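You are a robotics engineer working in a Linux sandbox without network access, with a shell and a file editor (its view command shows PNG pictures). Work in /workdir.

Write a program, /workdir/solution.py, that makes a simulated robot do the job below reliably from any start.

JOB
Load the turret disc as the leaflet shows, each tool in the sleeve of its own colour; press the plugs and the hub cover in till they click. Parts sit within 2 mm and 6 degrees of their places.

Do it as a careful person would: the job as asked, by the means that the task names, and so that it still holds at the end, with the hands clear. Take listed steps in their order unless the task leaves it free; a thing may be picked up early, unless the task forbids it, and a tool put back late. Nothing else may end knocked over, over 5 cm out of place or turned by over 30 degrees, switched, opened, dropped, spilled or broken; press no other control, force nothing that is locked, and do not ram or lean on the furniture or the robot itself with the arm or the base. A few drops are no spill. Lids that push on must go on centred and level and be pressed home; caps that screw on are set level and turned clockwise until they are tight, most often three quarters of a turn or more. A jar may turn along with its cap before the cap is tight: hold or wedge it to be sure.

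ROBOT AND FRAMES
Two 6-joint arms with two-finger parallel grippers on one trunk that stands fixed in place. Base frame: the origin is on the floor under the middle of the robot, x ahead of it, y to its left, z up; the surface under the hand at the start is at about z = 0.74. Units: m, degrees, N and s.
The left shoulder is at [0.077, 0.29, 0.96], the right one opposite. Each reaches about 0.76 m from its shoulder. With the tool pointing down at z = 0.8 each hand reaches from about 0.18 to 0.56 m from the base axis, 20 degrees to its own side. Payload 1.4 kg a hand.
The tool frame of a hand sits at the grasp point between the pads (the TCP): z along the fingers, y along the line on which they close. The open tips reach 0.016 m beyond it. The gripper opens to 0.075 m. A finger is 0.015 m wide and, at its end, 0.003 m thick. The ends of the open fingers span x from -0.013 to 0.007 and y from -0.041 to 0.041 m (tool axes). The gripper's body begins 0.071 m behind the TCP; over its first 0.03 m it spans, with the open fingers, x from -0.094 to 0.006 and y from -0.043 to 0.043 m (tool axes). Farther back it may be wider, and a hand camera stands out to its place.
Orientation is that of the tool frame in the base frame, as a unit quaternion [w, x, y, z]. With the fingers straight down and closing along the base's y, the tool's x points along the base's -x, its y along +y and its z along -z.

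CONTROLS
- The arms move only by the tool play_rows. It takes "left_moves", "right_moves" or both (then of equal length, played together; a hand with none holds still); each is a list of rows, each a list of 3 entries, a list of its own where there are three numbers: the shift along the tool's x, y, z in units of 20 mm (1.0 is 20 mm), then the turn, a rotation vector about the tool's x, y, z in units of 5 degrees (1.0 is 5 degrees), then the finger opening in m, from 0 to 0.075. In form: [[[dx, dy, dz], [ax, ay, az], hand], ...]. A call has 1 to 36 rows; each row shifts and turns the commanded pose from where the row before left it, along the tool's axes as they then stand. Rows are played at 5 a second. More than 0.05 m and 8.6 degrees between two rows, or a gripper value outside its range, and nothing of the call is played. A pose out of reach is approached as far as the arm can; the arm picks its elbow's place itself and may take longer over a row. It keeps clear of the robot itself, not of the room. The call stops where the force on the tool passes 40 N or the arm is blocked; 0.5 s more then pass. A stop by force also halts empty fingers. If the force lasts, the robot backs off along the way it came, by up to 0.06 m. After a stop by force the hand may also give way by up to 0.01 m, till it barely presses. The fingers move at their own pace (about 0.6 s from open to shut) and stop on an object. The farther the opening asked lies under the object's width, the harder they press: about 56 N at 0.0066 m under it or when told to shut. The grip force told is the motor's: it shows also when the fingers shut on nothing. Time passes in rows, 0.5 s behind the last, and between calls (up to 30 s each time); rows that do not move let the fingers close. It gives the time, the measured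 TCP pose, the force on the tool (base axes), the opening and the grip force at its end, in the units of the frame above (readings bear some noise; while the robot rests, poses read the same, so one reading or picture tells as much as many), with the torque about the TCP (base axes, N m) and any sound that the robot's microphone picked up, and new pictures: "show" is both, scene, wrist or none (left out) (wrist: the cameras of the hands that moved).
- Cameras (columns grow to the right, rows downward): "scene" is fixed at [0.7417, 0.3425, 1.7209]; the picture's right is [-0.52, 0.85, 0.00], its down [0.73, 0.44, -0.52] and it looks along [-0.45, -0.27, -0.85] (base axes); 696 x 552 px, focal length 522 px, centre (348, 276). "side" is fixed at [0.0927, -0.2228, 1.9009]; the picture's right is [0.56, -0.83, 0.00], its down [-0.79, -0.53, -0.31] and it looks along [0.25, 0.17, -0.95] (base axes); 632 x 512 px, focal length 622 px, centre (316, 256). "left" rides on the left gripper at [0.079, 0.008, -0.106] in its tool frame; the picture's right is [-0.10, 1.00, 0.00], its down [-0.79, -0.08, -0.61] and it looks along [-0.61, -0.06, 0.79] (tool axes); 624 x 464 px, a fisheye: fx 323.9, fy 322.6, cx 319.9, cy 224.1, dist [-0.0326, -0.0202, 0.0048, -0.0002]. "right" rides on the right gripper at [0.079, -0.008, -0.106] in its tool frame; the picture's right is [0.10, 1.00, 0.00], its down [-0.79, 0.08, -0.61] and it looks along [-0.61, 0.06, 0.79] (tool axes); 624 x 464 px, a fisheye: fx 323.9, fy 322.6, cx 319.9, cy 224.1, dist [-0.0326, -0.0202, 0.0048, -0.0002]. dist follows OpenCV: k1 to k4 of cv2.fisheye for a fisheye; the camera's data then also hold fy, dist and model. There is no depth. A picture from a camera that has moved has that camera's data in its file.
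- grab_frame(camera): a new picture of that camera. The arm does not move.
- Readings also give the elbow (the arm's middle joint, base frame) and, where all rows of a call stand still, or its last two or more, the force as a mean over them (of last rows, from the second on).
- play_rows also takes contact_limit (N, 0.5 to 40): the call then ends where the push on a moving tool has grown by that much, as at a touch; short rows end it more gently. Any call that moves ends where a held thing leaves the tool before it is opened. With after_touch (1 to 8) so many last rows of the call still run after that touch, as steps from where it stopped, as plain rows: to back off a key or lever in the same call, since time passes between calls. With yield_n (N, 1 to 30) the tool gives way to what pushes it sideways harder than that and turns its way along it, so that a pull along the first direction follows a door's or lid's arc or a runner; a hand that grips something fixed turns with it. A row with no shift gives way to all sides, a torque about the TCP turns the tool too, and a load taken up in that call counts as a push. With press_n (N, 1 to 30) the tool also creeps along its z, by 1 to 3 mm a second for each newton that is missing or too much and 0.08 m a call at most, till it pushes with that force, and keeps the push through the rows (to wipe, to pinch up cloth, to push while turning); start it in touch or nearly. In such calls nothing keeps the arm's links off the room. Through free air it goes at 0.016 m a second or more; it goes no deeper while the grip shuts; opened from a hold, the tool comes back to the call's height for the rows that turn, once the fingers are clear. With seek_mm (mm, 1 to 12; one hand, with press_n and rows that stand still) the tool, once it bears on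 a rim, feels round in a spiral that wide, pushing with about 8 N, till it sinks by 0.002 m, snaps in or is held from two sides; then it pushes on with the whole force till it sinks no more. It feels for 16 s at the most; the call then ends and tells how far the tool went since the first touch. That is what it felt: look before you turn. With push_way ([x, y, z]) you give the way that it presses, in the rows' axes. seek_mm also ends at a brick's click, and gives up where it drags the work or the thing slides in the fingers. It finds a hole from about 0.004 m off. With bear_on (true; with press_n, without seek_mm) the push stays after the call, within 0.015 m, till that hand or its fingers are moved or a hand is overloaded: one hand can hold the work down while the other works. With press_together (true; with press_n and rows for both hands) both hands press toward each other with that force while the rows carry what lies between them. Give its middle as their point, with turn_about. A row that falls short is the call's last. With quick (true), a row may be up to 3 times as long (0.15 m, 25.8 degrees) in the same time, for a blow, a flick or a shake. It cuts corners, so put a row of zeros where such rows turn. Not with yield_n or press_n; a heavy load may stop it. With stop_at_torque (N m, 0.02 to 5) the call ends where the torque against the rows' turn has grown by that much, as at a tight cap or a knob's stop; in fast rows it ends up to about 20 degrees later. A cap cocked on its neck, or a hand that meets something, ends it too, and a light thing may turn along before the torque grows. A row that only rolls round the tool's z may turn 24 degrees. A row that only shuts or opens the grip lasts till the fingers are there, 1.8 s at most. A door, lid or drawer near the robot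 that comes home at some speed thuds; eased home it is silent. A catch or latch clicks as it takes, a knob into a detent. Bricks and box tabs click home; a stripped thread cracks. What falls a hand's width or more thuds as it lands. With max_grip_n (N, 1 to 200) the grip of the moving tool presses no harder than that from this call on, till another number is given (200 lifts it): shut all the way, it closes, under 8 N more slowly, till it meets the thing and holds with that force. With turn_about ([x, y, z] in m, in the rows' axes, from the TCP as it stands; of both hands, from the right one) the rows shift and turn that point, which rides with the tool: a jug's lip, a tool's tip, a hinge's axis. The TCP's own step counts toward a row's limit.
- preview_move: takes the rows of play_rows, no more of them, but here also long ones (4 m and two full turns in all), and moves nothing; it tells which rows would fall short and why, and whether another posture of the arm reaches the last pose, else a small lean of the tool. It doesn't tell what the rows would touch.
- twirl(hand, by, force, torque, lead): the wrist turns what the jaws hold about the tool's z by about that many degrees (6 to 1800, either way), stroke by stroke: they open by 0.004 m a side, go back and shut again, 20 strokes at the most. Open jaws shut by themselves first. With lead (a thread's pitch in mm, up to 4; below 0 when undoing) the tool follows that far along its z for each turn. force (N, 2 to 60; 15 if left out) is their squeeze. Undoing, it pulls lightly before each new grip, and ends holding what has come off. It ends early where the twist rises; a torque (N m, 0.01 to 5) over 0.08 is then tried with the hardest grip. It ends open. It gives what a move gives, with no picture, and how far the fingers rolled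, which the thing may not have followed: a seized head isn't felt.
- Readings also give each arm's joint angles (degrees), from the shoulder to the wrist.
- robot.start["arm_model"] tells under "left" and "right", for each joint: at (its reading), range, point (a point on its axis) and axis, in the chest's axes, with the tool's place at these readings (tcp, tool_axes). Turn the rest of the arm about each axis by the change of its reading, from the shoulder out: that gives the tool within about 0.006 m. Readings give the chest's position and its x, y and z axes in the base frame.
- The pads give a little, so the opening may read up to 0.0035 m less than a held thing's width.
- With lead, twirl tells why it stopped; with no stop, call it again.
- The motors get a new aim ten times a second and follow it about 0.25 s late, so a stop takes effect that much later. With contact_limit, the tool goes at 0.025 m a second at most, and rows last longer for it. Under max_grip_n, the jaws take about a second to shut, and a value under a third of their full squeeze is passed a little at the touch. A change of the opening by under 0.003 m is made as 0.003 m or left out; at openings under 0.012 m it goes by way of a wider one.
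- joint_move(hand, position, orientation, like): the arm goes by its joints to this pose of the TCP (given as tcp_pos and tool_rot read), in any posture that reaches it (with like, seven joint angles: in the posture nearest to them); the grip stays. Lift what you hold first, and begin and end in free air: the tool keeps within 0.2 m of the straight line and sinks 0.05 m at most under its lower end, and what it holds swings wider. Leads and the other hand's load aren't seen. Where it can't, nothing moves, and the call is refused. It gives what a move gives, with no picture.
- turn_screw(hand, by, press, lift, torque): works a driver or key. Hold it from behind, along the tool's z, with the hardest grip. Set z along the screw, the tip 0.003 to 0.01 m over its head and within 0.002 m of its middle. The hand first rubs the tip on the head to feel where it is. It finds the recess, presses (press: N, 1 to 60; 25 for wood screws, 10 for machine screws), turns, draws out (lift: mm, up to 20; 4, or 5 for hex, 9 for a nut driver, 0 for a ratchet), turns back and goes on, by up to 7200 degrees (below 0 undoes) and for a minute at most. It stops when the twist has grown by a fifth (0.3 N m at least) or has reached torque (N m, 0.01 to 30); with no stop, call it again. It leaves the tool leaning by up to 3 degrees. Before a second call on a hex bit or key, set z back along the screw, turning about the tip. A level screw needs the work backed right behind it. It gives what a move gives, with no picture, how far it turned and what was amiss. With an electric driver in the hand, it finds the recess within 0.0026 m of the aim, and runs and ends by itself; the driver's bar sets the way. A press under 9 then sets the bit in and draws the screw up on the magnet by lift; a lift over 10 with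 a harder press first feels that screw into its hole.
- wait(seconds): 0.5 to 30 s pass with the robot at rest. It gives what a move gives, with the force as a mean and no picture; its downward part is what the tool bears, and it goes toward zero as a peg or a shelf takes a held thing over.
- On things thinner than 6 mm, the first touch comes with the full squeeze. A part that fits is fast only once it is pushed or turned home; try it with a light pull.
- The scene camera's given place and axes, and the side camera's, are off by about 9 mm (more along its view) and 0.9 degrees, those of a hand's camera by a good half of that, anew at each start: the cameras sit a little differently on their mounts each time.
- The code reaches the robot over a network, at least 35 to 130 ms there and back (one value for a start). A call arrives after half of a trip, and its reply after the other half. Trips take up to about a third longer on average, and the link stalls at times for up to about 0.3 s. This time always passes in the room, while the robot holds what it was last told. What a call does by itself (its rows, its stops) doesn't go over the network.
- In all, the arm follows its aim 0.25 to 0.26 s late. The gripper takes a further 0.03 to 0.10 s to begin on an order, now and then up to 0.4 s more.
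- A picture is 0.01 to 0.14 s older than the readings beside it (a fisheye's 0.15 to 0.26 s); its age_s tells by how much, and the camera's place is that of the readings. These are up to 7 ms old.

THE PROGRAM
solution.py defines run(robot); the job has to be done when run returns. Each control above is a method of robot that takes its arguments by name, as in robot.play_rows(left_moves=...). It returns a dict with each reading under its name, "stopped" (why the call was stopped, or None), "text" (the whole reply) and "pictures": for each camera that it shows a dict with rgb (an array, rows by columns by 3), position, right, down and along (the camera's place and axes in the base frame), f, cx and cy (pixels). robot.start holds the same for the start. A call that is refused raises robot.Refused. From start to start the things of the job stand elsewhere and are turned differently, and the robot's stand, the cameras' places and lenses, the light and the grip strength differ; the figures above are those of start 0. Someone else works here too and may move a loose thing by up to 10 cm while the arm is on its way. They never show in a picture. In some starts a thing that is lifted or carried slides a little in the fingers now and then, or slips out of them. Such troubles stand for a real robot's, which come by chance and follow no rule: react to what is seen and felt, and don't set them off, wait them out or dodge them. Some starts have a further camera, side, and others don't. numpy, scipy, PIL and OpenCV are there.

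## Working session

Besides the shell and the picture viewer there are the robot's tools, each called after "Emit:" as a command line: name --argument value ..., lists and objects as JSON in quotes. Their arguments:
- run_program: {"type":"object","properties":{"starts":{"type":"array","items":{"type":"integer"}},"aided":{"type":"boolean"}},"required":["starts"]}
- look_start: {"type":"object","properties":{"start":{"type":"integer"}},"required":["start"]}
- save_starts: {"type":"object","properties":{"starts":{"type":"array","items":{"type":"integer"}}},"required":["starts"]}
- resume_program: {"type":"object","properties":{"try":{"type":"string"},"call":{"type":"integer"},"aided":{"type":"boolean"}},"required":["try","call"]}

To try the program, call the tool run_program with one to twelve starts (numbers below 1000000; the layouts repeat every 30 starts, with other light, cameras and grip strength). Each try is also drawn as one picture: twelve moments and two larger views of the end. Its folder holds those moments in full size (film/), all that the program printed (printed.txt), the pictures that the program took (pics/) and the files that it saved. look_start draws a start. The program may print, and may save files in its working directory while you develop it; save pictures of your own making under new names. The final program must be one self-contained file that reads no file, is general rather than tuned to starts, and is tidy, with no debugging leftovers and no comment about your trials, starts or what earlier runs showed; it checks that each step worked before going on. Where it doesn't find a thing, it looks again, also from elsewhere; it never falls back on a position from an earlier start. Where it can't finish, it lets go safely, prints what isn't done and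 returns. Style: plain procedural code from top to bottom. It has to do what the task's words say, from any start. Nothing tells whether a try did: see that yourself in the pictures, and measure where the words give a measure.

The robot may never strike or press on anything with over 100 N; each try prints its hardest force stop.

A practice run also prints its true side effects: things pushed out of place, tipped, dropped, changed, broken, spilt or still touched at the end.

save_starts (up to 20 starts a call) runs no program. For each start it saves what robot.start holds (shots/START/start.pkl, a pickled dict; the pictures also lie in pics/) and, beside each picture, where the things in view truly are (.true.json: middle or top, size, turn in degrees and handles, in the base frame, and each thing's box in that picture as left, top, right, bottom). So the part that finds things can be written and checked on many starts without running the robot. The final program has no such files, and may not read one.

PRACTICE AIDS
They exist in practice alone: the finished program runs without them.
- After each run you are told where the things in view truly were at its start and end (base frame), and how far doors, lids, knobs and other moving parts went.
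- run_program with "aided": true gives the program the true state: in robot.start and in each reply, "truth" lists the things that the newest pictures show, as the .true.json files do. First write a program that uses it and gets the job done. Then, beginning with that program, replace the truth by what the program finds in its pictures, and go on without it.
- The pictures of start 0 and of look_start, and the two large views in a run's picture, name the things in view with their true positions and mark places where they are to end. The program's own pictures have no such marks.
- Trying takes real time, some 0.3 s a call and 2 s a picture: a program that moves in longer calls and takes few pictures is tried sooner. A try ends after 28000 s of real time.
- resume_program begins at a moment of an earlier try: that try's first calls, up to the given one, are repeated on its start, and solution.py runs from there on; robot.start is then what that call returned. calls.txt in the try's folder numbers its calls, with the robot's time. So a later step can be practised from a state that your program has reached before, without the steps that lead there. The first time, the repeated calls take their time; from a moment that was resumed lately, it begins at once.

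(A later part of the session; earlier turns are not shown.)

```bash
cd /workdir; cat src/a_math.py src/b_arm.py src/c_shapes.py
```

```text
import numpy as np
import cv2
from scipy.ndimage import gaussian_filter, gaussian_filter1d, maximum_filter
from scipy.optimize import least_squares
from scipy.spatial import ConvexHull
from scipy.spatial.transform import Rotation

DEG = np.pi / 180
HANDS = ("left", "right")
UP = np.array([0.0, 0.0, 1.0])
DOWN = np.diag([-1.0, 1.0, -1.0, 1.0])


# ---------------------------------------------------------------- poses (4 x 4 matrices, or stacks of them)

def unit(v):
    return v / (np.linalg.norm(v, axis=-1, keepdims=True) + 1e-12)


def pose(place=(0, 0, 0), turn=np.eye(3)):
    place, turn = np.asarray(place, float), np.asarray(turn, float)
    out = np.zeros(np.broadcast_shapes(place.shape[:-1], turn.shape[:-2]) + (4, 4))
    out[..., :3, :3], out[..., :3, 3], out[..., 3, 3] = turn, place, 1
    return out


def spin(axis, angle):
    """A turn about the x, y or z axis (0, 1, 2)."""
    i, j = (axis + 1) % 3, (axis + 2) % 3
    out = np.zeros(np.shape(angle) + (4, 4)) + np.eye(4)
    out[..., i, i] = out[..., j, j] = np.cos(angle)
    out[..., j, i], out[..., i, j] = np.sin(angle), -np.sin(angle)
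    return out


def inverse(t):
    back = np.swapaxes(t[..., :3, :3], -1, -2)
    return pose(-(back @ t[..., :3, 3:])[..., 0], back)


def carry(t, points):
    return np.asarray(points) @ np.swapaxes(t[..., :3, :3], -1, -2) + (t[..., None, :3, 3] if t.ndim > 2 else t[:3, 3])


def from_six(v):
    return pose(v[..., :3], Rotation.from_rotvec(v[..., 3:]).as_matrix())


def to_six(t):
    return np.concatenate([t[..., :3, 3], Rotation.from_matrix(t[..., :3, :3]).as_rotvec()], -1)


def raised(t, height):
    return pose(np.multiply.outer(height, UP)) @ t


def wrapped(angle):
    return (angle + np.pi) % (2 * np.pi) - np.pi


def heading(t):
    return np.arctan2(t[..., 1, 0], t[..., 0, 0])


def slant(t):
    return np.arccos(np.clip(t[..., 2, 2], -1, 1))


def ring(count, first=0.0):
    angle = first + np.arange(count) * 2 * np.pi / count
    return np.stack([np.cos(angle), np.sin(angle), 0 * angle], 1)


# ---------------------------------------------------------------- arm kinematics

# How near to straight the elbow may be planned, and how near it may be commanded when the arm trails.
STRAIGHTEST, STRAIGHTEST_COMMAND = -60 * DEG, -69 * DEG


def make_arm(start, hand):
    """Link lengths and joint ranges, with the joints counted from upper arm upright and tool down."""
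    model, used = start["arm_model"][hand], [0, 1, 3, 4, 5, 6]
    zero = np.array([0, 0, 90, 90, 90, 0]) * DEG
    chest = pose(start["chest position"])
    frame, points, signs = chest, [], []
    for k, j in enumerate(used):
        axis, point = unit(np.array(model["axis"][j])), np.array(model["point"][j])
        points.append(carry(frame, point))
        signs.append(np.sign((frame[:3, :3] @ axis).sum()))
        frame = frame @ pose(point, Rotation.from_rotvec(axis * (zero[k] - model["at"][j] * DEG)).as_matrix()) @ pose(-point)
    wrist = np.array([points[5][0], points[5][1], points[4][2]])
    links = np.diff([[*points[0][:2], points[1][2]], points[1], points[2], points[3], wrist, carry(frame, model["tcp"])], axis=0)
    limits = np.sort((np.array(model["range"])[used] * DEG - zero[:, None]) * np.array(signs)[:, None], 1)
    commands = limits + [DEG / 2, -DEG / 2]
    limits[2, 0], commands[2, 0] = STRAIGHTEST, STRAIGHTEST_COMMAND
    return dict(hand=hand, base=np.array([*points[0][:2], points[1][2]]), links=links * [1, 0, 1], limits=limits, commands=commands)


def joint_frames(arm, q):
    frames = [pose(arm["base"]) @ spin(2, q[..., 0])]
    for k, axis in enumerate((1, 1, 1, 0)):
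        frames.append(frames[-1] @ pose(arm["links"][k]) @ spin(axis, q[..., k + 1]))
    return frames + [frames[-1] @ spin(2, q[..., 5]) @ pose(arm["links"][4]) @ DOWN]


def forward(arm, q):
    return joint_frames(arm, q)[-1]


def joints_for(arm, tool):
    """Joint angles for a tool pose; NaN where the arm is too short."""
    _, upper, fore, drop, grip = arm["links"]
    wrist = tool @ DOWN @ pose(-grip)
    x, y, z = np.moveaxis(wrist[..., :3, 3] - arm["base"], -1, 0)
    yaw = np.arctan2(y, x)
    m = spin(2, -yaw) @ wrist
    pitch = np.arctan2(m[..., 0, 2], m[..., 2, 2])
    out = np.hypot(x, y) - arm["links"][0, 0] - drop[2] * np.sin(pitch)
    up = z - drop[2] * np.cos(pitch)
    a, b, span = np.linalg.norm(upper), np.linalg.norm(fore), np.hypot(out, up)
    cosine = (a * a + span * span - b * b) / (2 * a * span)
    shoulder = np.arctan2(out, up) - np.arccos(np.where(np.abs(cosine) < 1.002, np.clip(cosine, -1, 1), np.nan))
    forearm = np.arctan2(out - a * np.sin(shoulder), up - a * np.cos(shoulder)) - np.arctan2(fore[0], fore[2])
    return np.stack([yaw, shoulder, forearm - shoulder, wrapped(pitch - forearm), -np.arcsin(np.clip(m[..., 1, 2], -1, 1)),
                     np.arctan2(m[..., 1, 0], m[..., 1, 1])], -1)


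# ---------------------------------------------------------------- where a hand truly is

# Per arm: 6 joint offsets, 4 sags (rad per 100 N m), 6 for the camera's mount, 6 for the arm's foot.
TUNE_MEAN = np.r_[np.zeros(6), 0.04, -0.2, 0.8, 1.7, np.zeros(10), -0.65 * DEG, 0]
TUNE_SPREAD = np.r_[np.array([0.8, 0.8, 0.8, 2, 2, 3]) * DEG, 0.08, 0.15, 0.4, 0.8,
                    0.004, 0.004, 0.007, [0.4 * DEG] * 3, 0.001, 0.001, 0.002, 0.4 * DEG, 0.4 * DEG, 0.01 * DEG]
BACKLASH = 0.12 * DEG
STIFFNESS = np.array([80, 80, 80, 10, 10, 10])


def gravity_load(arm, q):
    frames = joint_frames(arm, q)
    at = [f[..., :3, 3] for f in frames]
    masses = (((at[2] + at[3]) / 2, 1.0, 2), (at[3], 0.5, 3), (at[4], 0.4, 4), ((frames[5] @ [-0.044, 0, -0.1, 1])[..., :3], 0.7, 5))
    return np.stack([sum((np.cross(centre - at[j], -9.81 * kg * UP) * frames[j][..., :3, axis]).sum(-1)
                         for centre, kg, link in masses if link >= j) for j, axis in ((1, 1), (2, 1), (3, 1), (4, 0))], -1)


def joint_error(arm, q, slack, tune):
    error = tune[:6] + 0 * q
    error[..., 1:5] += gravity_load(arm, q) * tune[6:10] / 100
    error[..., 0] -= BACKLASH * slack
    return error


def foot_error(arm, tune):
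    return pose(arm["base"]) @ from_six(tune[16:]) @ pose(-arm["base"])


def modelled_tool(arm, q, slack, tune):
    return foot_error(arm, tune) @ forward(arm, q + joint_error(arm, q, slack, tune))


def camera_mount(arm, tune):
    return arm["mount"] @ from_six(tune[10:16])


def tool_now(arm):
    return arm["nudge"] @ modelled_tool(arm, arm["joints"], arm["slack"], arm["tune"])


def readings_for(arm, tool):
    """The joint readings at which the tool truly has this pose."""
    q = joints_for(arm, inverse(arm["nudge"] @ foot_error(arm, arm["tune"])) @ tool)
    return q - joint_error(arm, q, arm["slack"], arm["tune"])


def joint_room(arm, q):
    room = np.minimum(q - arm["limits"][:, 0], arm["limits"][:, 1] - q).min(-1)
    return np.where(np.isnan(room), -1.0, room)


def push_offsets(arm, q, point):
    """How far each joint must be commanded past its angle for each newton of downward push at a point."""
    frames = joint_frames(arm, q)
    axes = [(frames[min(k, 4)][:3, axis], frames[min(k, 4)][:3, 3]) for k, axis in enumerate((2, 1, 1, 1, 0, 2))]
    return np.array([-np.cross(axis, point - pivot)[2] for axis, pivot in axes]) / STIFFNESS


def tool_pose(place, facing, lean):
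    """A tool pose whose fingers point down and, by lean, toward the compass direction facing."""
    return pose(place) @ spin(2, facing) @ spin(1, -np.asarray(lean)) @ DOWN


def told_camera(picture):
    axes = np.stack([picture["right"], picture["down"], picture["along"]], 1)
    return pose(picture["position"], Rotation.from_matrix(axes).as_matrix())


def told_tool(reply, hand):
    return pose(reply[hand + "_tcp_pos"], Rotation.from_quat(np.roll(reply[hand + "_tool_rot"], -1)).as_matrix())


def take_readings(arm, reply):
    hand = arm["hand"]
    told = told_tool(reply, hand)
    if hand in reply["pictures"]:
        camera = told_camera(reply["pictures"][hand])
        arm["pictures"] += 1
        arm["mount"] = arm["mount"] @ from_six(to_six(inverse(told @ arm["mount"]) @ camera) / arm["pictures"])
        told = camera @ inverse(arm["mount"])
    q = joints_for(arm, told)
    arm["slack"] = np.clip(arm["slack"] + (q[0] - arm["joints"][0]) / BACKLASH, -1, 1)
    arm.update(joints=q, width=reply[hand + "_width"])


def start_arm(start, hand):
    arm, told = make_arm(start, hand), told_tool(start, hand)
    arm.update(side=1 if hand == "left" else -1, tune=TUNE_MEAN.copy(), nudge=np.eye(4), joints=joints_for(arm, told), trail=np.zeros(6),
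               command=joints_for(arm, told), parked=True, slack=0.0, opening=min(start[hand + "_width"], 0.075), held=None, pictures=0, fixes=[], finger_fixes=[],
               mount=inverse(told) @ told_camera(start["pictures"][hand]))
    take_readings(arm, start)
    return arm


# ---------------------------------------------------------------- moving

class Dropped(Exception):
    """The held part has left the hand."""


def rows_along(arm, path, opening):
    tools = forward(arm, np.concatenate([arm["command"][None], path]))
    steps = to_six(inverse(tools[:-1]) @ tools[1:])
    return {arm["hand"] + "_moves": [[(s[:3] / 0.02).tolist(), (s[3:] / (5 * DEG)).tolist(), float(opening)] for s in steps]}


def come_to_rest(job, arm, reply):
    """After a call was cut short, makes the pose that the hand has got to its commanded pose."""
    hand = arm["hand"]
    arm["command"], arm["trail"] = arm["joints"], np.zeros(6)
    try:
        job["robot"].joint_move(hand=hand, position=reply[hand + "_tcp_pos"], orientation=reply[hand + "_tool_rot"],
                                like=reply[hand + "_joint angles"])
    except job["robot"].Refused:
        job["robot"].wait(seconds=0.5)


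def play(job, arm, path, picture=False):
    """Commands these joint angles, one set a row, and returns the last reply. Raises Dropped if the hand has lost its load."""
    path = np.array(list(path) + [path[-1]] * 2 * picture)
    while len(path):
        batch, path = path[:36], path[36:]
        reply = job["robot"].play_rows(**rows_along(arm, batch, arm["opening"]), show="wrist" if picture and not len(path) else "none")
        for each in job["arms"]:
            take_readings(each, reply)
        job["clicked"] |= any(line.startswith("heard") and ("snap" in line or "click" in line) for line in reply["text"].split("\n"))
        arm["command"] = batch[-1]
        note_reply(job, arm, reply)  #dev
        cut_short = reply["stopped"] or "out of reach" in reply["text"]
        if cut_short:
            come_to_rest(job, arm, reply)
        if arm["held"] and arm["width"] < arm["held_width"] / 2:
            raise Dropped
        if cut_short:
            return play(job, arm, [arm["command"]], True) if picture and arm["hand"] not in reply["pictures"] else reply
    return reply


def joint_path(arm, stops, pace=1.0):
    """Joint angles along straight lines through the stops, eased in and out and spaced to suit the rows."""
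    fine = np.concatenate([stops[:1]] + [np.linspace(a, b, 40)[1:] for a, b in zip(stops[:-1], stops[1:])])
    tools = forward(arm, fine)
    steps = to_six(inverse(tools[:-1]) @ tools[1:])
    rows = np.maximum(np.linalg.norm(steps[:, :3], axis=1) / 0.04, np.linalg.norm(steps[:, 3:], axis=1) / (7.5 * DEG)) / pace
    rows = np.r_[0, np.cumsum(rows + 1e-9)]
    count = int(np.ceil(rows[-1])) + 2
    speed = np.minimum(np.minimum(np.arange(1, count + 1), np.arange(count, 0, -1)) / 2.5, 1)
    speed = speed if speed.sum() >= rows[-1] else np.insert(speed, count // 2, 1)
    return np.stack([np.interp(np.cumsum(speed) / speed.sum() * rows[-1], rows, joint) for joint in fine.T], 1)


def set_opening(job, arm, opening, picture=False):
    arm["opening"] = min(opening, 0.075)
    return play(job, arm, [arm["command"]], picture)


def swing(job, arm, stops, picture=False, pace=1.0):
    """Moves through these joint angles, leaving out those that the arm cannot take."""
    stops = [np.clip(q, *arm["commands"].T) for q in stops if not np.isnan(q).any()]
    return play(job, arm, joint_path(arm, np.array([arm["command"], *stops]), pace), picture)


def round_foot(arm, azimuth, radius, height, turn, lean):
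    """A tool pose given about the arm's foot, with the angles in degrees toward the arm's own side."""
    azimuth = arm["side"] * azimuth * DEG
    return tool_pose([*(arm["base"] + radius * ring(1, azimuth)[0])[:2], height], azimuth + arm["side"] * turn * DEG, lean * DEG)


# ---------------------------------------------------------------- shapes (sizes in mm, origin at the foot)

TABLE = 0.74
# Red, green and blue once the wood is balanced, then the spreads of saturation, hue and brightness.
PALETTE = dict(any=(95, 90, 82, 0, 0.35, 0.8), wood=(128, 104, 75, 0.12, 0.025, 0.4), grey=(118, 119, 120, 0, 0.025, 0.25),
               steel=(86, 81, 69, 1.0, 0.09, 0.45), dark=(50, 49, 48, 0, 0.04, 0.4), black=(20, 20, 21, 0, 0.06, 0.5),
               red=(140, 50, 44, 0.25, 0.07, 0.4), blue=(48, 84, 155, 0.22, 0.06, 0.4), green=(50, 122, 65, 0.2, 0.05, 0.4),
               white=(168, 167, 162, 0, 0.03, 0.28), orange=(165, 88, 35, 0.2, 0.06, 0.4), yellow=(155, 127, 28, 0.22, 0.04, 0.4),
               gold=(140, 110, 42, 0.3, 0.05, 0.45), rack=(70, 105, 77, 0.12, 0.035, 0.35), paper=(168, 165, 158, 0, 0.04, 0.35))
COLOURS = tuple(PALETTE)
LABELS = ("red", "blue", "yellow", "green", "white", "yellow", "orange", "yellow")
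STATIONS = pose([0, 0, 0.06]) @ spin(2, np.pi + np.arange(8) * np.pi / 4) @ pose([0.085, 0, 0])
SEAT_HEIGHTS = dict(cover=-0.008, plug=-0.012, holder=-0.036, sleeve=0.008, tool=0.0065)
SHANKS = dict(white=16, orange=20, green=14, red=10, blue=12)
SOCKETS = dict(holder=("holder rack", [(x, y, 6) for x in (-36.3, 36.3) for y in (-74.5, 0, 74.5)]),
               sleeve=("tool rack", [(-29, y, 12) for y in range(-110, 110, 54)]),
               tool=("tool rack", [(31, y, 4) for y in range(-110, 110, 54)]))


def solid(colour, corners, spacing=3.0):
    """A convex solid: its planes, and short pieces of its edges with the two faces that meet there."""
    hull = ConvexHull(np.array(corners) / 1000)
    facet, corner = np.nonzero(hull.neighbors > np.arange(len(hull.neighbors))[:, None])
    faces = hull.equations[np.stack([facet, hull.neighbors[facet, corner]], 1), :3]
    a, b = (hull.points[hull.simplices[facet, (corner + k) % 3]] for k in (1, 2))
    count = np.maximum(1, np.round(np.linalg.norm(b - a, axis=1) * 1000 / spacing)).astype(int)
    count *= (faces[:, 0] * faces[:, 1]).sum(1) < 0.99999
    edge = np.repeat(np.arange(len(count)), count)
    piece = (b - a)[edge] / count[edge, None]
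    middle = (hull.min_bound + hull.max_bound) / 2
    return dict(colour=COLOURS.index(colour), corners=hull.points, planes=np.unique(hull.equations.round(7), axis=0),
                middle=middle, radius=np.linalg.norm(hull.points - middle, axis=1).max(), volume=hull.volume, pieces=piece, faces=faces[edge],
                points=a[edge] + piece * (np.arange(len(edge)) - (np.cumsum(count) - count)[edge] + 0.5)[:, None])


def turned(colour, *profile, at=(0, 0)):
    """A round solid from pairs of diameter and height."""
    sides = 32 if profile[0][0] > 18 else 16
    return solid(colour, np.concatenate([ring(sides) * across / 2 * (1 + 3.3 / sides ** 2) + [*at, z] for across, z in profile]))


def rod(colour, across, low, high, at=(0, 0)):
    return turned(colour, (across, low), (across, high), at=at)


def prism(colour, outline, low, high, spacing=3.0):
    return solid(colour, [(x, y, z) for x, y, *_ in outline for z in (low, high)], spacing)


def block(colour, x, y, z, spacing=3.0):
    return prism(colour, [(a, b) for a in x for b in y], *z, spacing)


def spot(colour, across, z, at=(0, 0)):
    return rod(colour, across, z - 0.5, z + 0.05, at)


def shape(*solids, unmarked=("any", "steel", "black")):
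    """Solids that belong together. The unmarked colours are left out when the shape is searched for."""
    whole = {key: np.concatenate([s[key] for s in solids]) for key in ("corners", "points", "pieces", "faces")}
    middle = (whole["corners"].min(0) + whole["corners"].max(0)) / 2
    return dict(whole, solids=solids, middle=middle, radius=np.linalg.norm(whole["corners"] - middle, axis=1).max(),
                unmarked=unmarked, area=sum(s["radius"] ** 2 * 2 for s in solids if COLOURS[s["colour"]] not in unmarked),
                balance=np.average([s["middle"] for s in solids], 0, [s["volume"] for s in solids]),
                middles=np.array([s["middle"] for s in solids]), radii=np.array([s["radius"] for s in solids]))


def make_shapes():
    """The shapes of the things on the table, by name."""
    shapes = {}
    places, outline = STATIONS[:, :2, 3] * 1000, ring(8, np.pi / 8) * 127.3
    shapes["disc"] = shape(
        prism("steel", outline, 18, 59.9, 6), prism("grey", outline, 59.5, 60, 6), rod("dark", 150, 0, 18), spot("any", 40.7, 60),
        *[block(colour, (x - 8.6, x + 9.3), (y - 8.4, y + 8.4), (59.5, 60.9)) for colour, (x, y) in zip(LABELS, places * 47 / 85)],
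        *[spot("black", 20.2, 60, at) for at in places], *[spot("black", 6, 60, at) for at in places * 1.2],
        unmarked=("any", "steel", "black", "grey", "dark"))
    shapes["table"] = shape(block("wood", (-232, 472), (-650, 650), (-30, 0), 500))
    shapes["platform"] = shape(block("dark", (-200, 165), (-430, 430), (60, 120), 500), *[rod("dark", 100, 120, 260, (60, y)) for y in (-300, 300)])
    shapes["pointer"] = shape(prism("orange", [(-123, 0), (-149.8, 14.4), (-149.8, -14.4)], 0, 52), block("dark", (-140, -70), (-14, 14), (0, 4)))
    shapes["tool rack"] = shape(block("rack", (-56, 56), (-131, 131), (0, 28), 8),
                                *[spot("any", across, 28, at[:2]) for kind, across in (("sleeve", 26), ("tool", 18)) for at in SOCKETS[kind][1]])
    shapes["holder rack"] = shape(block("rack", (-67.7, 67.7), (-107.7, 107.7), (0, 42), 8),
                                  *[spot("black", 21, 42, at[:2]) for at in SOCKETS["holder"][1]])
    shapes["leaflet"] = shape(solid("paper", [(x + back, y, z) for x, z in ((0, 3), (151, 263)) for y in (-210, 210) for back in (0, 3)], 10))
    shapes["cover"] = shape(rod("dark", 39.5, 0, 8), turned("dark", (54, 8), (54, 20), (50, 22)))
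    shapes["plug"] = shape(rod("yellow", 20, 0, 12), rod("yellow", 41.8, 12, 15), turned("yellow", (22, 15), (22, 25.5), (19, 27)))
    shapes["holder"] = shape(
        rod("steel", 20, 0, 36), rod("steel", 5.5, 30, 36, (17, 0)), spot("black", 26, 70),
        prism("dark", [(x, y * side) for x, y in ((21.9, 21.9), (-12.5, 21.9), (-21.9, 12.5)) for side in (1, -1)], 36, 70),
        spot("gold", 6.3, 70, (17, 16.7)), spot("gold", 6.3, 70, (17, -16.7)), unmarked=("steel", "black", "gold"))
    heads = dict(white=[rod("steel", 16, 58, 63), turned("dark", (25, 63), (27.8, 69.5), (1, 85))],
                 orange=[rod("steel", 20, 58, 62), turned("gold", (27.5, 62), (27.5, 74.5), (24.5, 76))],
                 green=[rod("steel", 14.2, 58, 99)],
                 red=[turned("steel", (10, 58), (10, 79), (1, 85.5))],
                 blue=[rod("steel", 12, 58, 61.5), turned("gold", (11.3, 61.5), (11.3, 104), (1, 107.5))])
    for colour, shank in SHANKS.items():
        shapes[colour + " sleeve"] = shape(rod("steel", 24.6, 0, 26), rod(colour, 31.8, 26, 36), spot("any", shank + 0.5, 36))
        shapes[colour + " tool"] = shape(rod("steel", shank, 0, 44), rod(colour, shank + 0.2, 44, 58), *heads[colour])
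    return shapes


def make_finger(side):
    """A finger in the tool's axes, with its pad at y = 0."""
    tip = [(6.3, 0, 15.8), (6.3, 3.1, 15.8), (-3.8, 0, 15.1), (-3.8, 3.1, 15.1), (-9.6, 0, 10.4)]
    waist = [(6.3, 0, -10.2), (6.3, 7.6, -10.2), (-26.2, 0.35, -10.2), (-26.2, 4, -10.2)]
    root = [(6.3, 0, -58.2), (6.3, 27.4, -58.2), (-88.7, 8.4, -58.2), (-88.7, 25, -58.2)]
    return shape(solid("dark", np.array(tip + waist) * [1, side, 1], 1.5), solid("dark", np.array(waist + root) * [1, side, 1]),
                 block("dark", (-90, 6.3), (0, 28 * side), (-72, -58), 50))


SHAPES = make_shapes()
FINGERS = {side: make_finger(side) for side in (1, -1)}
PALM = shape(block("dark", (-94, 7), (-48, 48), (-101, -58), 20), rod("dark", 62, -195, -101, (-44, 0)))


def make_thing(name, place):
    return dict(name=name, kind=name.split()[-1], shape=SHAPES[name], pose=place, done=False)


def room_round(disc):
    """What stands fixed: the table that bears the disc, the robot's platform and the disc's pointer."""
    return [make_thing("table", disc), make_thing("platform", pose([0, 0, TABLE])), make_thing("pointer", disc)]


def gripper(tool, width):
    return [dict(name="finger", shape=FINGERS[side], pose=tool @ pose([0, side * width / 2, 0])) for side in (1, -1)] + [
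        dict(name="palm", shape=PALM, pose=tool)]


def toward(rays, offsets, radii):
    """For each ray and ball, whether the ray meets it."""
    return rays @ offsets.T > np.where((offsets ** 2).sum(-1) > radii ** 2, np.sqrt(np.abs((offsets ** 2).sum(-1) - radii ** 2)), -9)


def trace(eye, rays, things):
    """For rays from one point: how far they go, the colour they meet and the index of the thing."""
    nearness, colour, owner = np.full(len(rays), 0.1), np.zeros(len(rays), int), np.full(len(rays), -1)
    middles = np.array([carry(thing["pose"], thing["shape"]["middle"]) for thing in things])
    meets = toward(rays, middles - eye, np.array([thing["shape"]["radius"] for thing in things]))
    for k in np.nonzero(meets.any(0))[0]:
        form, place, chosen = things[k]["shape"], things[k]["pose"], np.nonzero(meets[:, k])[0]
        start, ways = (eye - place[:3, 3]) @ place[:3, :3], rays[chosen] @ place[:3, :3]
        near = toward(ways, form["middles"] - start, form["radii"])
        for j in np.nonzero(near.any(0))[0]:
            planes, index = form["solids"][j]["planes"], chosen[near[:, j]]
            outside = planes[:, :3] @ start + planes[:, 3]
            if outside.max() > 0:
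                crossing = -(planes[:, :3] / (outside[:, None] + 1e-12)) @ ways[near[:, j]].T
                enter = crossing[outside > 0].min(0)
                hit = enter > np.maximum(crossing[outside <= 0].max(0), nearness[index])
                nearness[index[hit]], colour[index[hit]], owner[index[hit]] = enter[hit], form["solids"][j]["colour"], k
    return 1 / nearness, colour, owner
```

```bash
cd /workdir; cat src/d_vision.py src/e_calib.py src/e_room.py
```

```text
# ---------------------------------------------------------------- pictures

def make_lens(picture):
    """A fisheye's figures, with the ray of each pixel."""
    lens = dict(focal=np.array([picture["f"], picture["fy"]]), centre=np.array([picture["cx"], picture["cy"]]),
                bend=np.r_[picture["dist"][::-1], 1], gain=np.ones(3))
    height, width = picture["rgb"].shape[:2]
    flat = (np.stack(np.meshgrid(np.arange(width), np.arange(height)), -1) - lens["centre"]) / lens["focal"]
    angles = np.linspace(0, 1.45, 300)
    angle = np.interp(np.linalg.norm(flat, axis=2), angles * np.polyval(lens["bend"], angles ** 2), angles)[..., None]
    lens["rays"] = np.concatenate([unit(flat) * np.sin(angle), np.cos(angle)], -1).astype(np.float32)
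    lit = cv2.morphologyEx((picture["rgb"].max(2) > 5).astype(np.uint8), cv2.MORPH_CLOSE, np.ones((9, 9)))
    lens["valid"] = cv2.erode(lit, np.ones((9, 9)), borderValue=0)
    return lens


def pixels(view, points):
    lens, local = view["lens"], (points - view["camera"][:3, 3]) @ view["camera"][:3, :3]
    angle = np.minimum(np.arctan2(np.hypot(local[..., 0], local[..., 1]), local[..., 2]), 1.45)[..., None]
    return unit(local[..., :2]) * angle * np.polyval(lens["bend"], angle ** 2) * lens["focal"] + lens["centre"]


def sample(image, at):
    """A picture's values at pixel places given as rows by columns by 2."""
    return cv2.remap(image, at.astype(np.float32), None, cv2.INTER_LINEAR)


def is_valid(view, at):
    valid = view["lens"]["valid"]
    return valid[np.clip(at[..., 1], 0, valid.shape[0] - 1).astype(int), np.clip(at[..., 0], 0, valid.shape[1] - 1).astype(int)] > 0


def tint(rgb):
    """Two figures for the hue and one for the brightness."""
    logs = np.log(rgb + np.float32(8))
    return np.stack([logs[..., 0] - logs[..., 1], logs[..., 2] - logs[..., 1], (logs[..., 0] + logs[..., 1] + logs[..., 2]) / 3])


TINTS = np.concatenate([tint(np.array(list(PALETTE.values()))[:, :3]), np.array(list(PALETTE.values()))[:, 3:].T]).astype(np.float32)
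TRUST = np.array([dict(any=0.4, black=0.4, steel=0.6).get(colour, 1.0) for colour in COLOURS])
TELLING = np.array([dict(any=0, black=0.3, steel=0.3).get(colour, 1.0) for colour in COLOURS])


def likeness(tints, colour):
    """The probability density of tints for a colour (an index, or an array of them)."""
    a, b, bright, saturation, hue, brightness = TINTS[:, colour]
    da, db, noise = tints[0] - a, tints[1] - b, hue ** 2 + 4 * np.exp(-2 * tints[2])
    long = noise + saturation ** 2 * (a * a + b * b)
    miss = (da * da + db * db - (saturation * (da * a + db * b)) ** 2 / long) / noise + ((tints[2] - bright) / brightness) ** 2
    return (1 + miss / 8) ** -5.5 / (np.sqrt(noise * long) * brightness)


def find_edges(view, things, scene, reach):
    """For pieces of the things' visible outlines: the place, the way across in pixels per m, a weight, and the edges seen near by."""
    eye = view["camera"][:3, 3]
    points = np.concatenate([carry(t["pose"], t["shape"]["points"]) for t in things])
    pieces, faces = (np.concatenate([t["shape"][key] @ t["pose"][:3, :3].T for t in things]) for key in ("pieces", "faces"))
    front = np.einsum("nkc,nc->nk", faces, eye - points) > 0
    keep = (front[:, 0] != front[:, 1]) | (front[:, 0] & ((faces[:, 0] * faces[:, 1]).sum(1) < 0.9))
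    keep &= is_valid(view, pixels(view, points))
    points, pieces = points[keep], pieces[keep]
    at, across = pixels(view, points), unit(np.cross(points - eye, pieces))
    along = pixels(view, points + pieces) - at
    normal = unit(along[:, ::-1] * [1, -1])
    scale = ((pixels(view, points + 1e-4 * across) - at) * normal).sum(1)[:, None] / 1e-4 + 1e-6
    rays = points + np.multiply.outer([0, -1.2, 1.2], across / scale) - eye
    far, colour, owner = (x.reshape(3, -1) for x in trace(eye, unit(rays).reshape(-1, 3), things + scene))
    clear, own = far > np.linalg.norm(rays[0], axis=1) - 0.0007, (owner >= 0) & (owner < len(things))
    keep = clear[0] & (clear | own)[1:].all(0) & (colour[1] != colour[2])
    if not keep.any():
        return None
    at, along, normal, colour = at[keep], along[keep], normal[keep], colour[:, keep, None]
    steps = np.arange(-reach - 3, reach + 3.1, 0.5)
    line = at[:, None] + steps[:, None] * normal[:, None]
    profile = sum(sample(view["rgb"], line + k * unit(along)[:, None]).astype(np.float32) for k in (-1, 0, 1)) * view["lens"]["gain"] / 3
    slope = np.linalg.norm(gaussian_filter1d(profile, 1.5, axis=1, order=1), axis=2)
    tints = tint(gaussian_filter1d(profile, 1.0, axis=1))
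    before, after = (likeness(tints, colour[k]) + 0.3 * likeness(tints, 0) for k in (1, 2))
    odds = np.clip(np.log(before / after), -2.5, 2.5)
    change = (odds[:, :-10] + odds[:, 2:-8] - odds[:, 8:-2] - odds[:, 10:]) / 2
    low, peak, high = slope[:, 4:-6], slope[:, 5:-5], slope[:, 6:-4]
    strength = (peak / (1.5 + np.exp(tints[2][:, 5:-5]) / 50)) ** 2
    scores = ((peak >= low) & (peak > high)) * strength / (1 + strength) / (1 + np.exp(1 - change))
    offsets = steps[5:-5] + 0.25 * np.clip((high - low) / np.maximum(2 * peak - low - high, 1e-6), -1, 1)
    best = np.argsort(-scores, axis=1)[:, :4]
    weights = np.minimum(np.linalg.norm(along, axis=1) / 3, 1.5) * TRUST[colour[1:, :, 0]].min(0)
    return points[keep], (across * scale)[keep], weights, np.take_along_axis(offsets, best, 1), np.take_along_axis(scores, best, 1)


def fit(things, views, others, spread, reach=6, frame=None, blur=0.7):
    """Moves the things as one body till their outlines lie on the pictures' edges.

    spread: how far they may shift and turn in the frame's axes. Returns the share of the outline that was matched,
    the amount matched, and the pictures' information about those six figures."""
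    frame, prior, moved = things[0]["pose"] if frame is None else frame, np.diag(1 / np.square(spread)), np.zeros(6)
    for width in (reach, max(3, 2 * blur), 2 + blur)[:3 if reach > 8 else 2]:
        found = [find_edges(view, things, [t for t in others + view["hand"] if not any(t is u for u in things)], width) for view in views]
        if not any(found):
            return dict(share=0.0, amount=0.0, information=np.zeros((6, 6)))
        points, across, weights, offsets, scores = (np.concatenate(x) for x in zip(*filter(None, found)))
        across = across @ frame[:3, :3]
        rows, step = np.concatenate([across, np.cross(carry(inverse(frame), points), across)], 1), np.zeros(6)
        for soft in np.geomspace(width / 1.4, blur, 10):
            near = scores * np.exp(-0.5 * ((offsets - (rows @ step)[:, None]) / soft) ** 2)
            matched = weights * near.sum(1) / (near.sum(1) + 0.15)
            weighted = rows.T * matched / max(soft, 1) ** 2
            step = np.linalg.solve(weighted @ rows + prior, weighted @ ((near * offsets).sum(1) / (near.sum(1) + 1e-9)) - prior @ moved)
        for thing in things:
            thing["pose"] = frame @ from_six(step) @ inverse(frame) @ thing["pose"]
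        frame, moved = frame @ from_six(step), moved + step
    return dict(share=matched.sum() / weights.sum(), amount=matched.sum(), information=weighted @ rows)


def support(tints, colour, behind):
    """How much rather the tints are of this colour than of what would show without the thing, from -1 to 1."""
    other = likeness(tints, 0)
    odds = np.clip(np.log((likeness(tints, colour) + 0.03 * other) / (likeness(tints, behind) + 0.5 * other)) / 2, -1, 1)
    return np.where((behind == 0) | (behind == COLOURS.index("paper")), np.minimum(odds, 0.2), odds)


def agreement(thing, views, others):
    """How well each of the thing's colours shows where it should be seen (-1 to 1), and the area seen in multiples of its own."""
    totals, areas = np.zeros((2, len(COLOURS)))
    for view in views:
        eye, rim = view["camera"][:3, 3], pixels(view, carry(thing["pose"], thing["shape"]["corners"]))
        low, high = np.maximum(rim.min(0), 0).astype(int), np.maximum(rim.max(0) + 1, 0).astype(int)
        stride = int(1 + np.sqrt(np.prod(high - low)) / 50)
        box = slice(low[1], high[1], stride), slice(low[0], high[0], stride)
        valid = view["lens"]["valid"][box] > 0
        rays = view["lens"]["rays"][box][valid] @ view["camera"][:3, :3].T
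        far, colour, owner = trace(eye, rays, [thing])
        behind_far, behind, _ = trace(eye, rays[owner == 0], [t for t in others + view["hand"] if t is not thing])
        in_front = behind_far > far[owner == 0]
        seen = np.nonzero(owner == 0)[0][in_front]
        weights = (np.minimum(far[seen], 0.3) * stride / view["lens"]["focal"][0]) ** 2
        votes = support(tint(view["rgb"][box][valid][seen] * view["lens"]["gain"]), colour[seen], behind[in_front])
        totals += np.bincount(colour[seen], weights * votes, len(COLOURS))
        areas += np.bincount(colour[seen], weights, len(COLOURS))
    weights = areas ** 0.35 * TELLING
    return weights @ (totals / (areas + 1e-5)) / (weights.sum() + 0.1 * thing["shape"]["area"] ** 0.35), areas.sum() / thing["shape"]["area"]


def make_chart(views, others, low, high, cell=0.004):
    """A grid over a part of the table, on which the pictures' evidence is gathered when it is asked for."""
    grid = np.stack(np.meshgrid(*[np.arange(a, b, cell) for a, b in zip(low, high)], [0.0], indexing="ij"), -1)[:, :, 0]
    chart = dict(grid=grid, cell=cell, layers={}, views=[])
    for view in views:
        rays = view["lens"]["rays"][::2, ::2]
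        far, behind, _ = trace(view["camera"][:3, 3], rays.reshape(-1, 3) @ view["camera"][:3, :3].T, others + view["hand"])
        far = cv2.erode(far.reshape(rays.shape[:2]).astype(np.float32) * view["lens"]["valid"][::2, ::2], np.ones((3, 3)))
        chart["views"].append((view, far, behind.reshape(far.shape).astype(np.uint8)))
    return chart


def layer(chart, colour, height):
    """The mean evidence for a colour at a height over each cell."""
    if (colour, height) not in chart["layers"]:
        points, total, count = (chart["grid"] + height * UP).astype(np.float32), 0, 0.5
        for view, far, behind in chart["views"]:
            at, distance = pixels(view, points), np.linalg.norm(points - view["camera"][:3, 3], axis=2)
            weights = (sample(far, at / 2) > distance - 0.003) * np.minimum(1, 0.3 / distance) ** 2
            tints = tint(cv2.blur(view["rgb"], (3, 3))[::2, ::2] * view["lens"]["gain"].astype(np.float32))
            total, count = total + weights * sample(support(tints, colour, behind), at / 2), count + weights
        chart["layers"][colour, height] = (total / count).astype(np.float32)
    return chart["layers"][colour, height]


def sweep(chart, form, stance, turns, count=30):
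    """The likeliest poses for a shape in this stance, from marks just inside and outside its coloured solids."""
    marks = []
    for part in form["solids"]:
        if COLOURS[part["colour"]] not in form["unmarked"]:
            spokes = part["corners"][::max(1, len(part["corners"]) // 16)] - part["middle"]
            half = np.abs(spokes).max(0)
            inset = np.minimum(0.5, 0.005 / half)
            for factor, weight in ((1 - inset, 1.0), (1 + 1.5 * np.minimum(1, 0.005 / half) * [1, 1, 0], -0.4)):
                marks += [(part["colour"], point, weight) for point in carry(stance, part["middle"] + spokes * factor)]
    scores, size = [], chart["grid"].shape[1::-1]
    for turn in turns:
        total = 0
        for colour, point, weight in marks:
            x, y, z = carry(spin(2, turn), point)
            values = layer(chart, colour, round(z / 0.006) * 0.006)
            moved = cv2.warpAffine(values, np.array([[1, 0, -y / chart["cell"]], [0, 1, -x / chart["cell"]]]), size, borderValue=-0.3)
            total = total + weight * (moved if weight > 0 else np.maximum(moved, 0))
        scores.append(total * 2 / len(marks))
    best, which = np.max(scores, 0), np.argmax(scores, 0)
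    peaks = np.argwhere((best == cv2.dilate(best, np.ones((7, 7)))) & (best > 0))
    return [pose(chart["grid"][i, j]) @ spin(2, turns[which[i, j]]) @ stance for i, j in sorted(peaks, key=lambda p: -best[tuple(p)])[:count]]


# ---------------------------------------------------------------- learning how far the arms are off

def make_view(arm, picture):
    if "lens" not in arm:
        arm["lens"] = make_lens(picture)
    view = dict(arm=arm, lens=arm["lens"], rgb=picture["rgb"], joints=arm["joints"], slack=arm["slack"], width=arm["width"])
    return place_view(view, tool_now(arm))


def place_view(view, tool):
    view.update(tool=tool, camera=tool @ camera_mount(view["arm"], view["arm"]["tune"]), hand=gripper(tool, view["width"]))
    return view


def balance(views):
    """Sets a camera's colour gains so that the table's wood has its usual colour."""
    table = np.stack(np.meshgrid(np.linspace(0.22, 0.6, 30), np.linspace(-0.5, 0.5, 60), [TABLE]), -1)[:, :, 0]
    rgb = np.concatenate([sample(view["rgb"], pixels(view, table)).reshape(-1, 3) for view in views]).astype(float)
    wood = rgb[(rgb[:, 0] > 1.35 * rgb[:, 2]) & (rgb[:, 0] > 1.08 * rgb[:, 1]) & (rgb[:, 0] > 60)]
    ratios = np.median(wood / wood[:, 1:2], 0)
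    views[0]["lens"]["gain"] = np.array(PALETTE["wood"][:3]) / ratios / np.median(wood[:, 1])


def whitener(information, shift, turn):
    """Turns a pose's error into standard deviations, allowing for this much error that no picture reveals."""
    spread = np.linalg.inv(information + np.eye(6)) + np.diag([shift] * 3 + [turn] * 3) ** 2
    return np.linalg.cholesky(np.linalg.inv(spread)).T


def note_disc(view, disc, result):
    """Keeps where the disc was seen from the camera."""
    view["arm"]["fixes"].append((view["joints"], view["slack"], inverse(disc["pose"]) @ view["camera"],
                                 whitener(result["information"], 0.0005, 0.1 * DEG)))


def note_fingers(views):
    """Finds the open fingers in the clearest of these pictures, and so where the camera sits on the hand."""
    trials = []
    for view in views:
        fingers = gripper(view["tool"], view["width"])[:2]
        for reach in (24, 12):
            result = fit(fingers, [dict(view, hand=view["hand"][2:])], [], [0.006] * 3 + [0.2 * DEG] * 3, reach, view["tool"])
        tool = fingers[0]["pose"] @ pose([0, -view["width"] / 2, 0])
        trials.append((result["share"], inverse(tool) @ view["camera"], whitener(result["information"], 0.0004, DEG)))
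    views[0]["arm"]["finger_fixes"] = [max(trials, key=lambda trial: trial[0])[1:]]


def calibrate(job):
    """Fits both arms' errors and the disc's place to all that has been noted."""
    size = len(TUNE_MEAN)

    def misfit(values):
        disc = pose([*values[-3:-1], TABLE]) @ spin(2, values[-1])
        parts = []
        for arm, tune in zip(job["arms"], values[:-3].reshape(2, size)):
            parts.append((tune - TUNE_MEAN) / TUNE_SPREAD)
            mount = camera_mount(arm, tune)
            if arm["fixes"]:
                joints, slack, seen, whiten = (np.array(x) for x in zip(*arm["fixes"]))
                errors = (whiten @ to_six(seen @ inverse(modelled_tool(arm, joints, slack, tune) @ mount) @ disc)[..., None])[..., 0]
                parts.append((errors / (1 + (errors ** 2).sum(1, keepdims=True) / 25) ** 0.35).ravel())
            parts += [whiten @ to_six(seen @ inverse(mount)) for seen, whiten in arm["finger_fixes"]]
        return np.concatenate(parts)

    disc = job["disc"]["pose"]
    first = np.concatenate([arm["tune"] for arm in job["arms"]] + [[*disc[:2, 3], heading(disc)]])
    values = least_squares(misfit, first, x_scale=np.r_[TUNE_SPREAD, TUNE_SPREAD, 0.01, 0.01, 0.01], max_nfev=15).x
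    for arm, tune in zip(job["arms"], values[:-3].reshape(2, size)):
        arm["tune"] = tune
    job["disc"]["pose"] = pose([*values[-3:-1], TABLE]) @ spin(2, values[-1])


def spot_disc(view):
    """Searches one picture for the disc; notes and returns it if it is there."""
    room = room_round(pose([0.4, 0, TABLE]))[:2]
    chart = make_chart([view], room[:1], (0.2, -0.4), (0.66, 0.4))
    for place in sweep(chart, SHAPES["disc"], raised(np.eye(4), TABLE), np.arange(-15, 16, 5) * DEG, 1):
        disc = make_thing("disc", place)
        for reach in (14, 6, 3):
            result = fit([disc], [view], room, [0.02] * 3 + [4 * DEG] * 3, reach, raised(disc["pose"], 0.06))
        if result["share"] > 0.5 and result["amount"] > 120:
            note_disc(view, disc, result)
            return disc


# ---------------------------------------------------------------- free room

CELL, MAP_CORNER, MAP_SIZE = 0.002, np.array([-0.4, -1.2]), (800, 1200)
MARGINS = (0.0, 0.002, 0.004, 0.007, 0.011, 0.017)


def relief(things):
    """Maps of the things' heights, widened by each of the margins."""
    heights = np.full(MAP_SIZE, TABLE, np.float32)
    for thing in things:
        for part in thing["shape"]["solids"] if thing["name"] != "table" else ():
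            cells = (carry(thing["pose"], part["corners"])[:, :2] - MAP_CORNER) / CELL
            box = tuple(slice(int(a), int(b) + 2) for a, b in zip(cells.min(0), cells.max(0)))
            planes = part["planes"] @ inverse(thing["pose"])
            rise = np.where(np.abs(planes[:, 2]) < 1e-4, 1e-4, planes[:, 2])
            levels = -((np.moveaxis(np.mgrid[box], 0, -1) * CELL + MAP_CORNER) @ planes[:, :2].T + planes[:, 3]) / rise
            top, bottom = levels[..., rise > 0].min(-1), levels[..., rise < 0].max(-1)
            heights[box] = np.maximum(heights[box], np.where(top > bottom, top, 0))
    discs = [np.hypot(*np.mgrid[-9:10, -9:10]) * CELL <= margin + CELL / 4 for margin in MARGINS]
    return np.stack([cv2.dilate(heights, disc.astype(np.uint8)) for disc in discs], -1)


def under(maps, points):
    cells = np.clip(np.nan_to_num((points[..., :2] - MAP_CORNER) / CELL + 0.5).astype(int), 0, np.array(MAP_SIZE) - 1)
    return maps[cells[..., 0], cells[..., 1]]


def clearance(maps, points):
    """How many of the margins all these points keep."""
    return (under(maps, points) < points[..., 2:]).all(-2).sum(-1)


def skin(solids, spacing):
    """Points spread over the solids' surfaces."""
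    points = [part["corners"] for part in solids]
    for corners in points[:]:
        for a, b, c in corners[ConvexHull(corners).simplices]:
            count = int(np.linalg.norm([b - a, c - a, c - b], axis=1).max() / spacing) + 1
            points.append([a + ((b - a) * i + (c - a) * j) / count for i in range(count + 1) for j in range(count + 1 - i)])
    points = np.concatenate(points)
    return points[np.unique(np.floor(points / spacing), axis=0, return_index=True)[1]]


FINGER_SKIN = np.concatenate([FINGERS[1]["solids"][0]["corners"], skin(FINGERS[1]["solids"][:1], 0.005), skin(FINGERS[1]["solids"][1:], 0.009)])
PALM_SKIN = skin(PALM["solids"] + (block("dark", (0, 90), (-8, 8), (-134, -118)),), 0.013)
CAMERA_SKIN = skin([block("dark", (-20, 20), (-20, 20), (-30, 3))], 0.009)
WRIST_SKIN = carry(spin(1, np.pi / 2), skin([rod("dark", 62, -35, 98)], 0.02))


def hand_points(arm, q, tools, width):
    """Points all over the hand, its camera and the wrist, put a little low the farther they are from the fingertips."""
    fingers = [(FINGER_SKIN + [0, width / 2, 0]) * [1, side, 1] for side in (1, -1)]
    local = np.concatenate(fingers + [PALM_SKIN, carry(arm["mount"], CAMERA_SKIN)])
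    doubt = 0.0005 + 0.035 * np.hypot(local[:, 0], local[:, 2] - 0.013)
    return np.concatenate([carry(tools, local) - doubt[:, None] * UP, carry(joint_frames(arm, q)[4], WRIST_SKIN) - 0.01 * UP], -2)


def leaning_readings(arm, tools):
    """Joint readings for these poses, each leaned outward as far as is needed to keep the joints in range."""
    x, y, _ = (tools[:, :3, 3] - arm["base"]).T
    about = pose(tools[:, :3, 3]) @ spin(2, np.arctan2(y, x))
    q = readings_for(arm, about[:, None] @ spin(1, -np.arange(0, 50, 0.25) * DEG) @ (inverse(about) @ tools)[:, None])
    fits = joint_room(arm, q) > DEG
    return np.where(fits.any(1)[:, None], q[np.arange(len(q)), fits.argmax(1)], np.nan)
```

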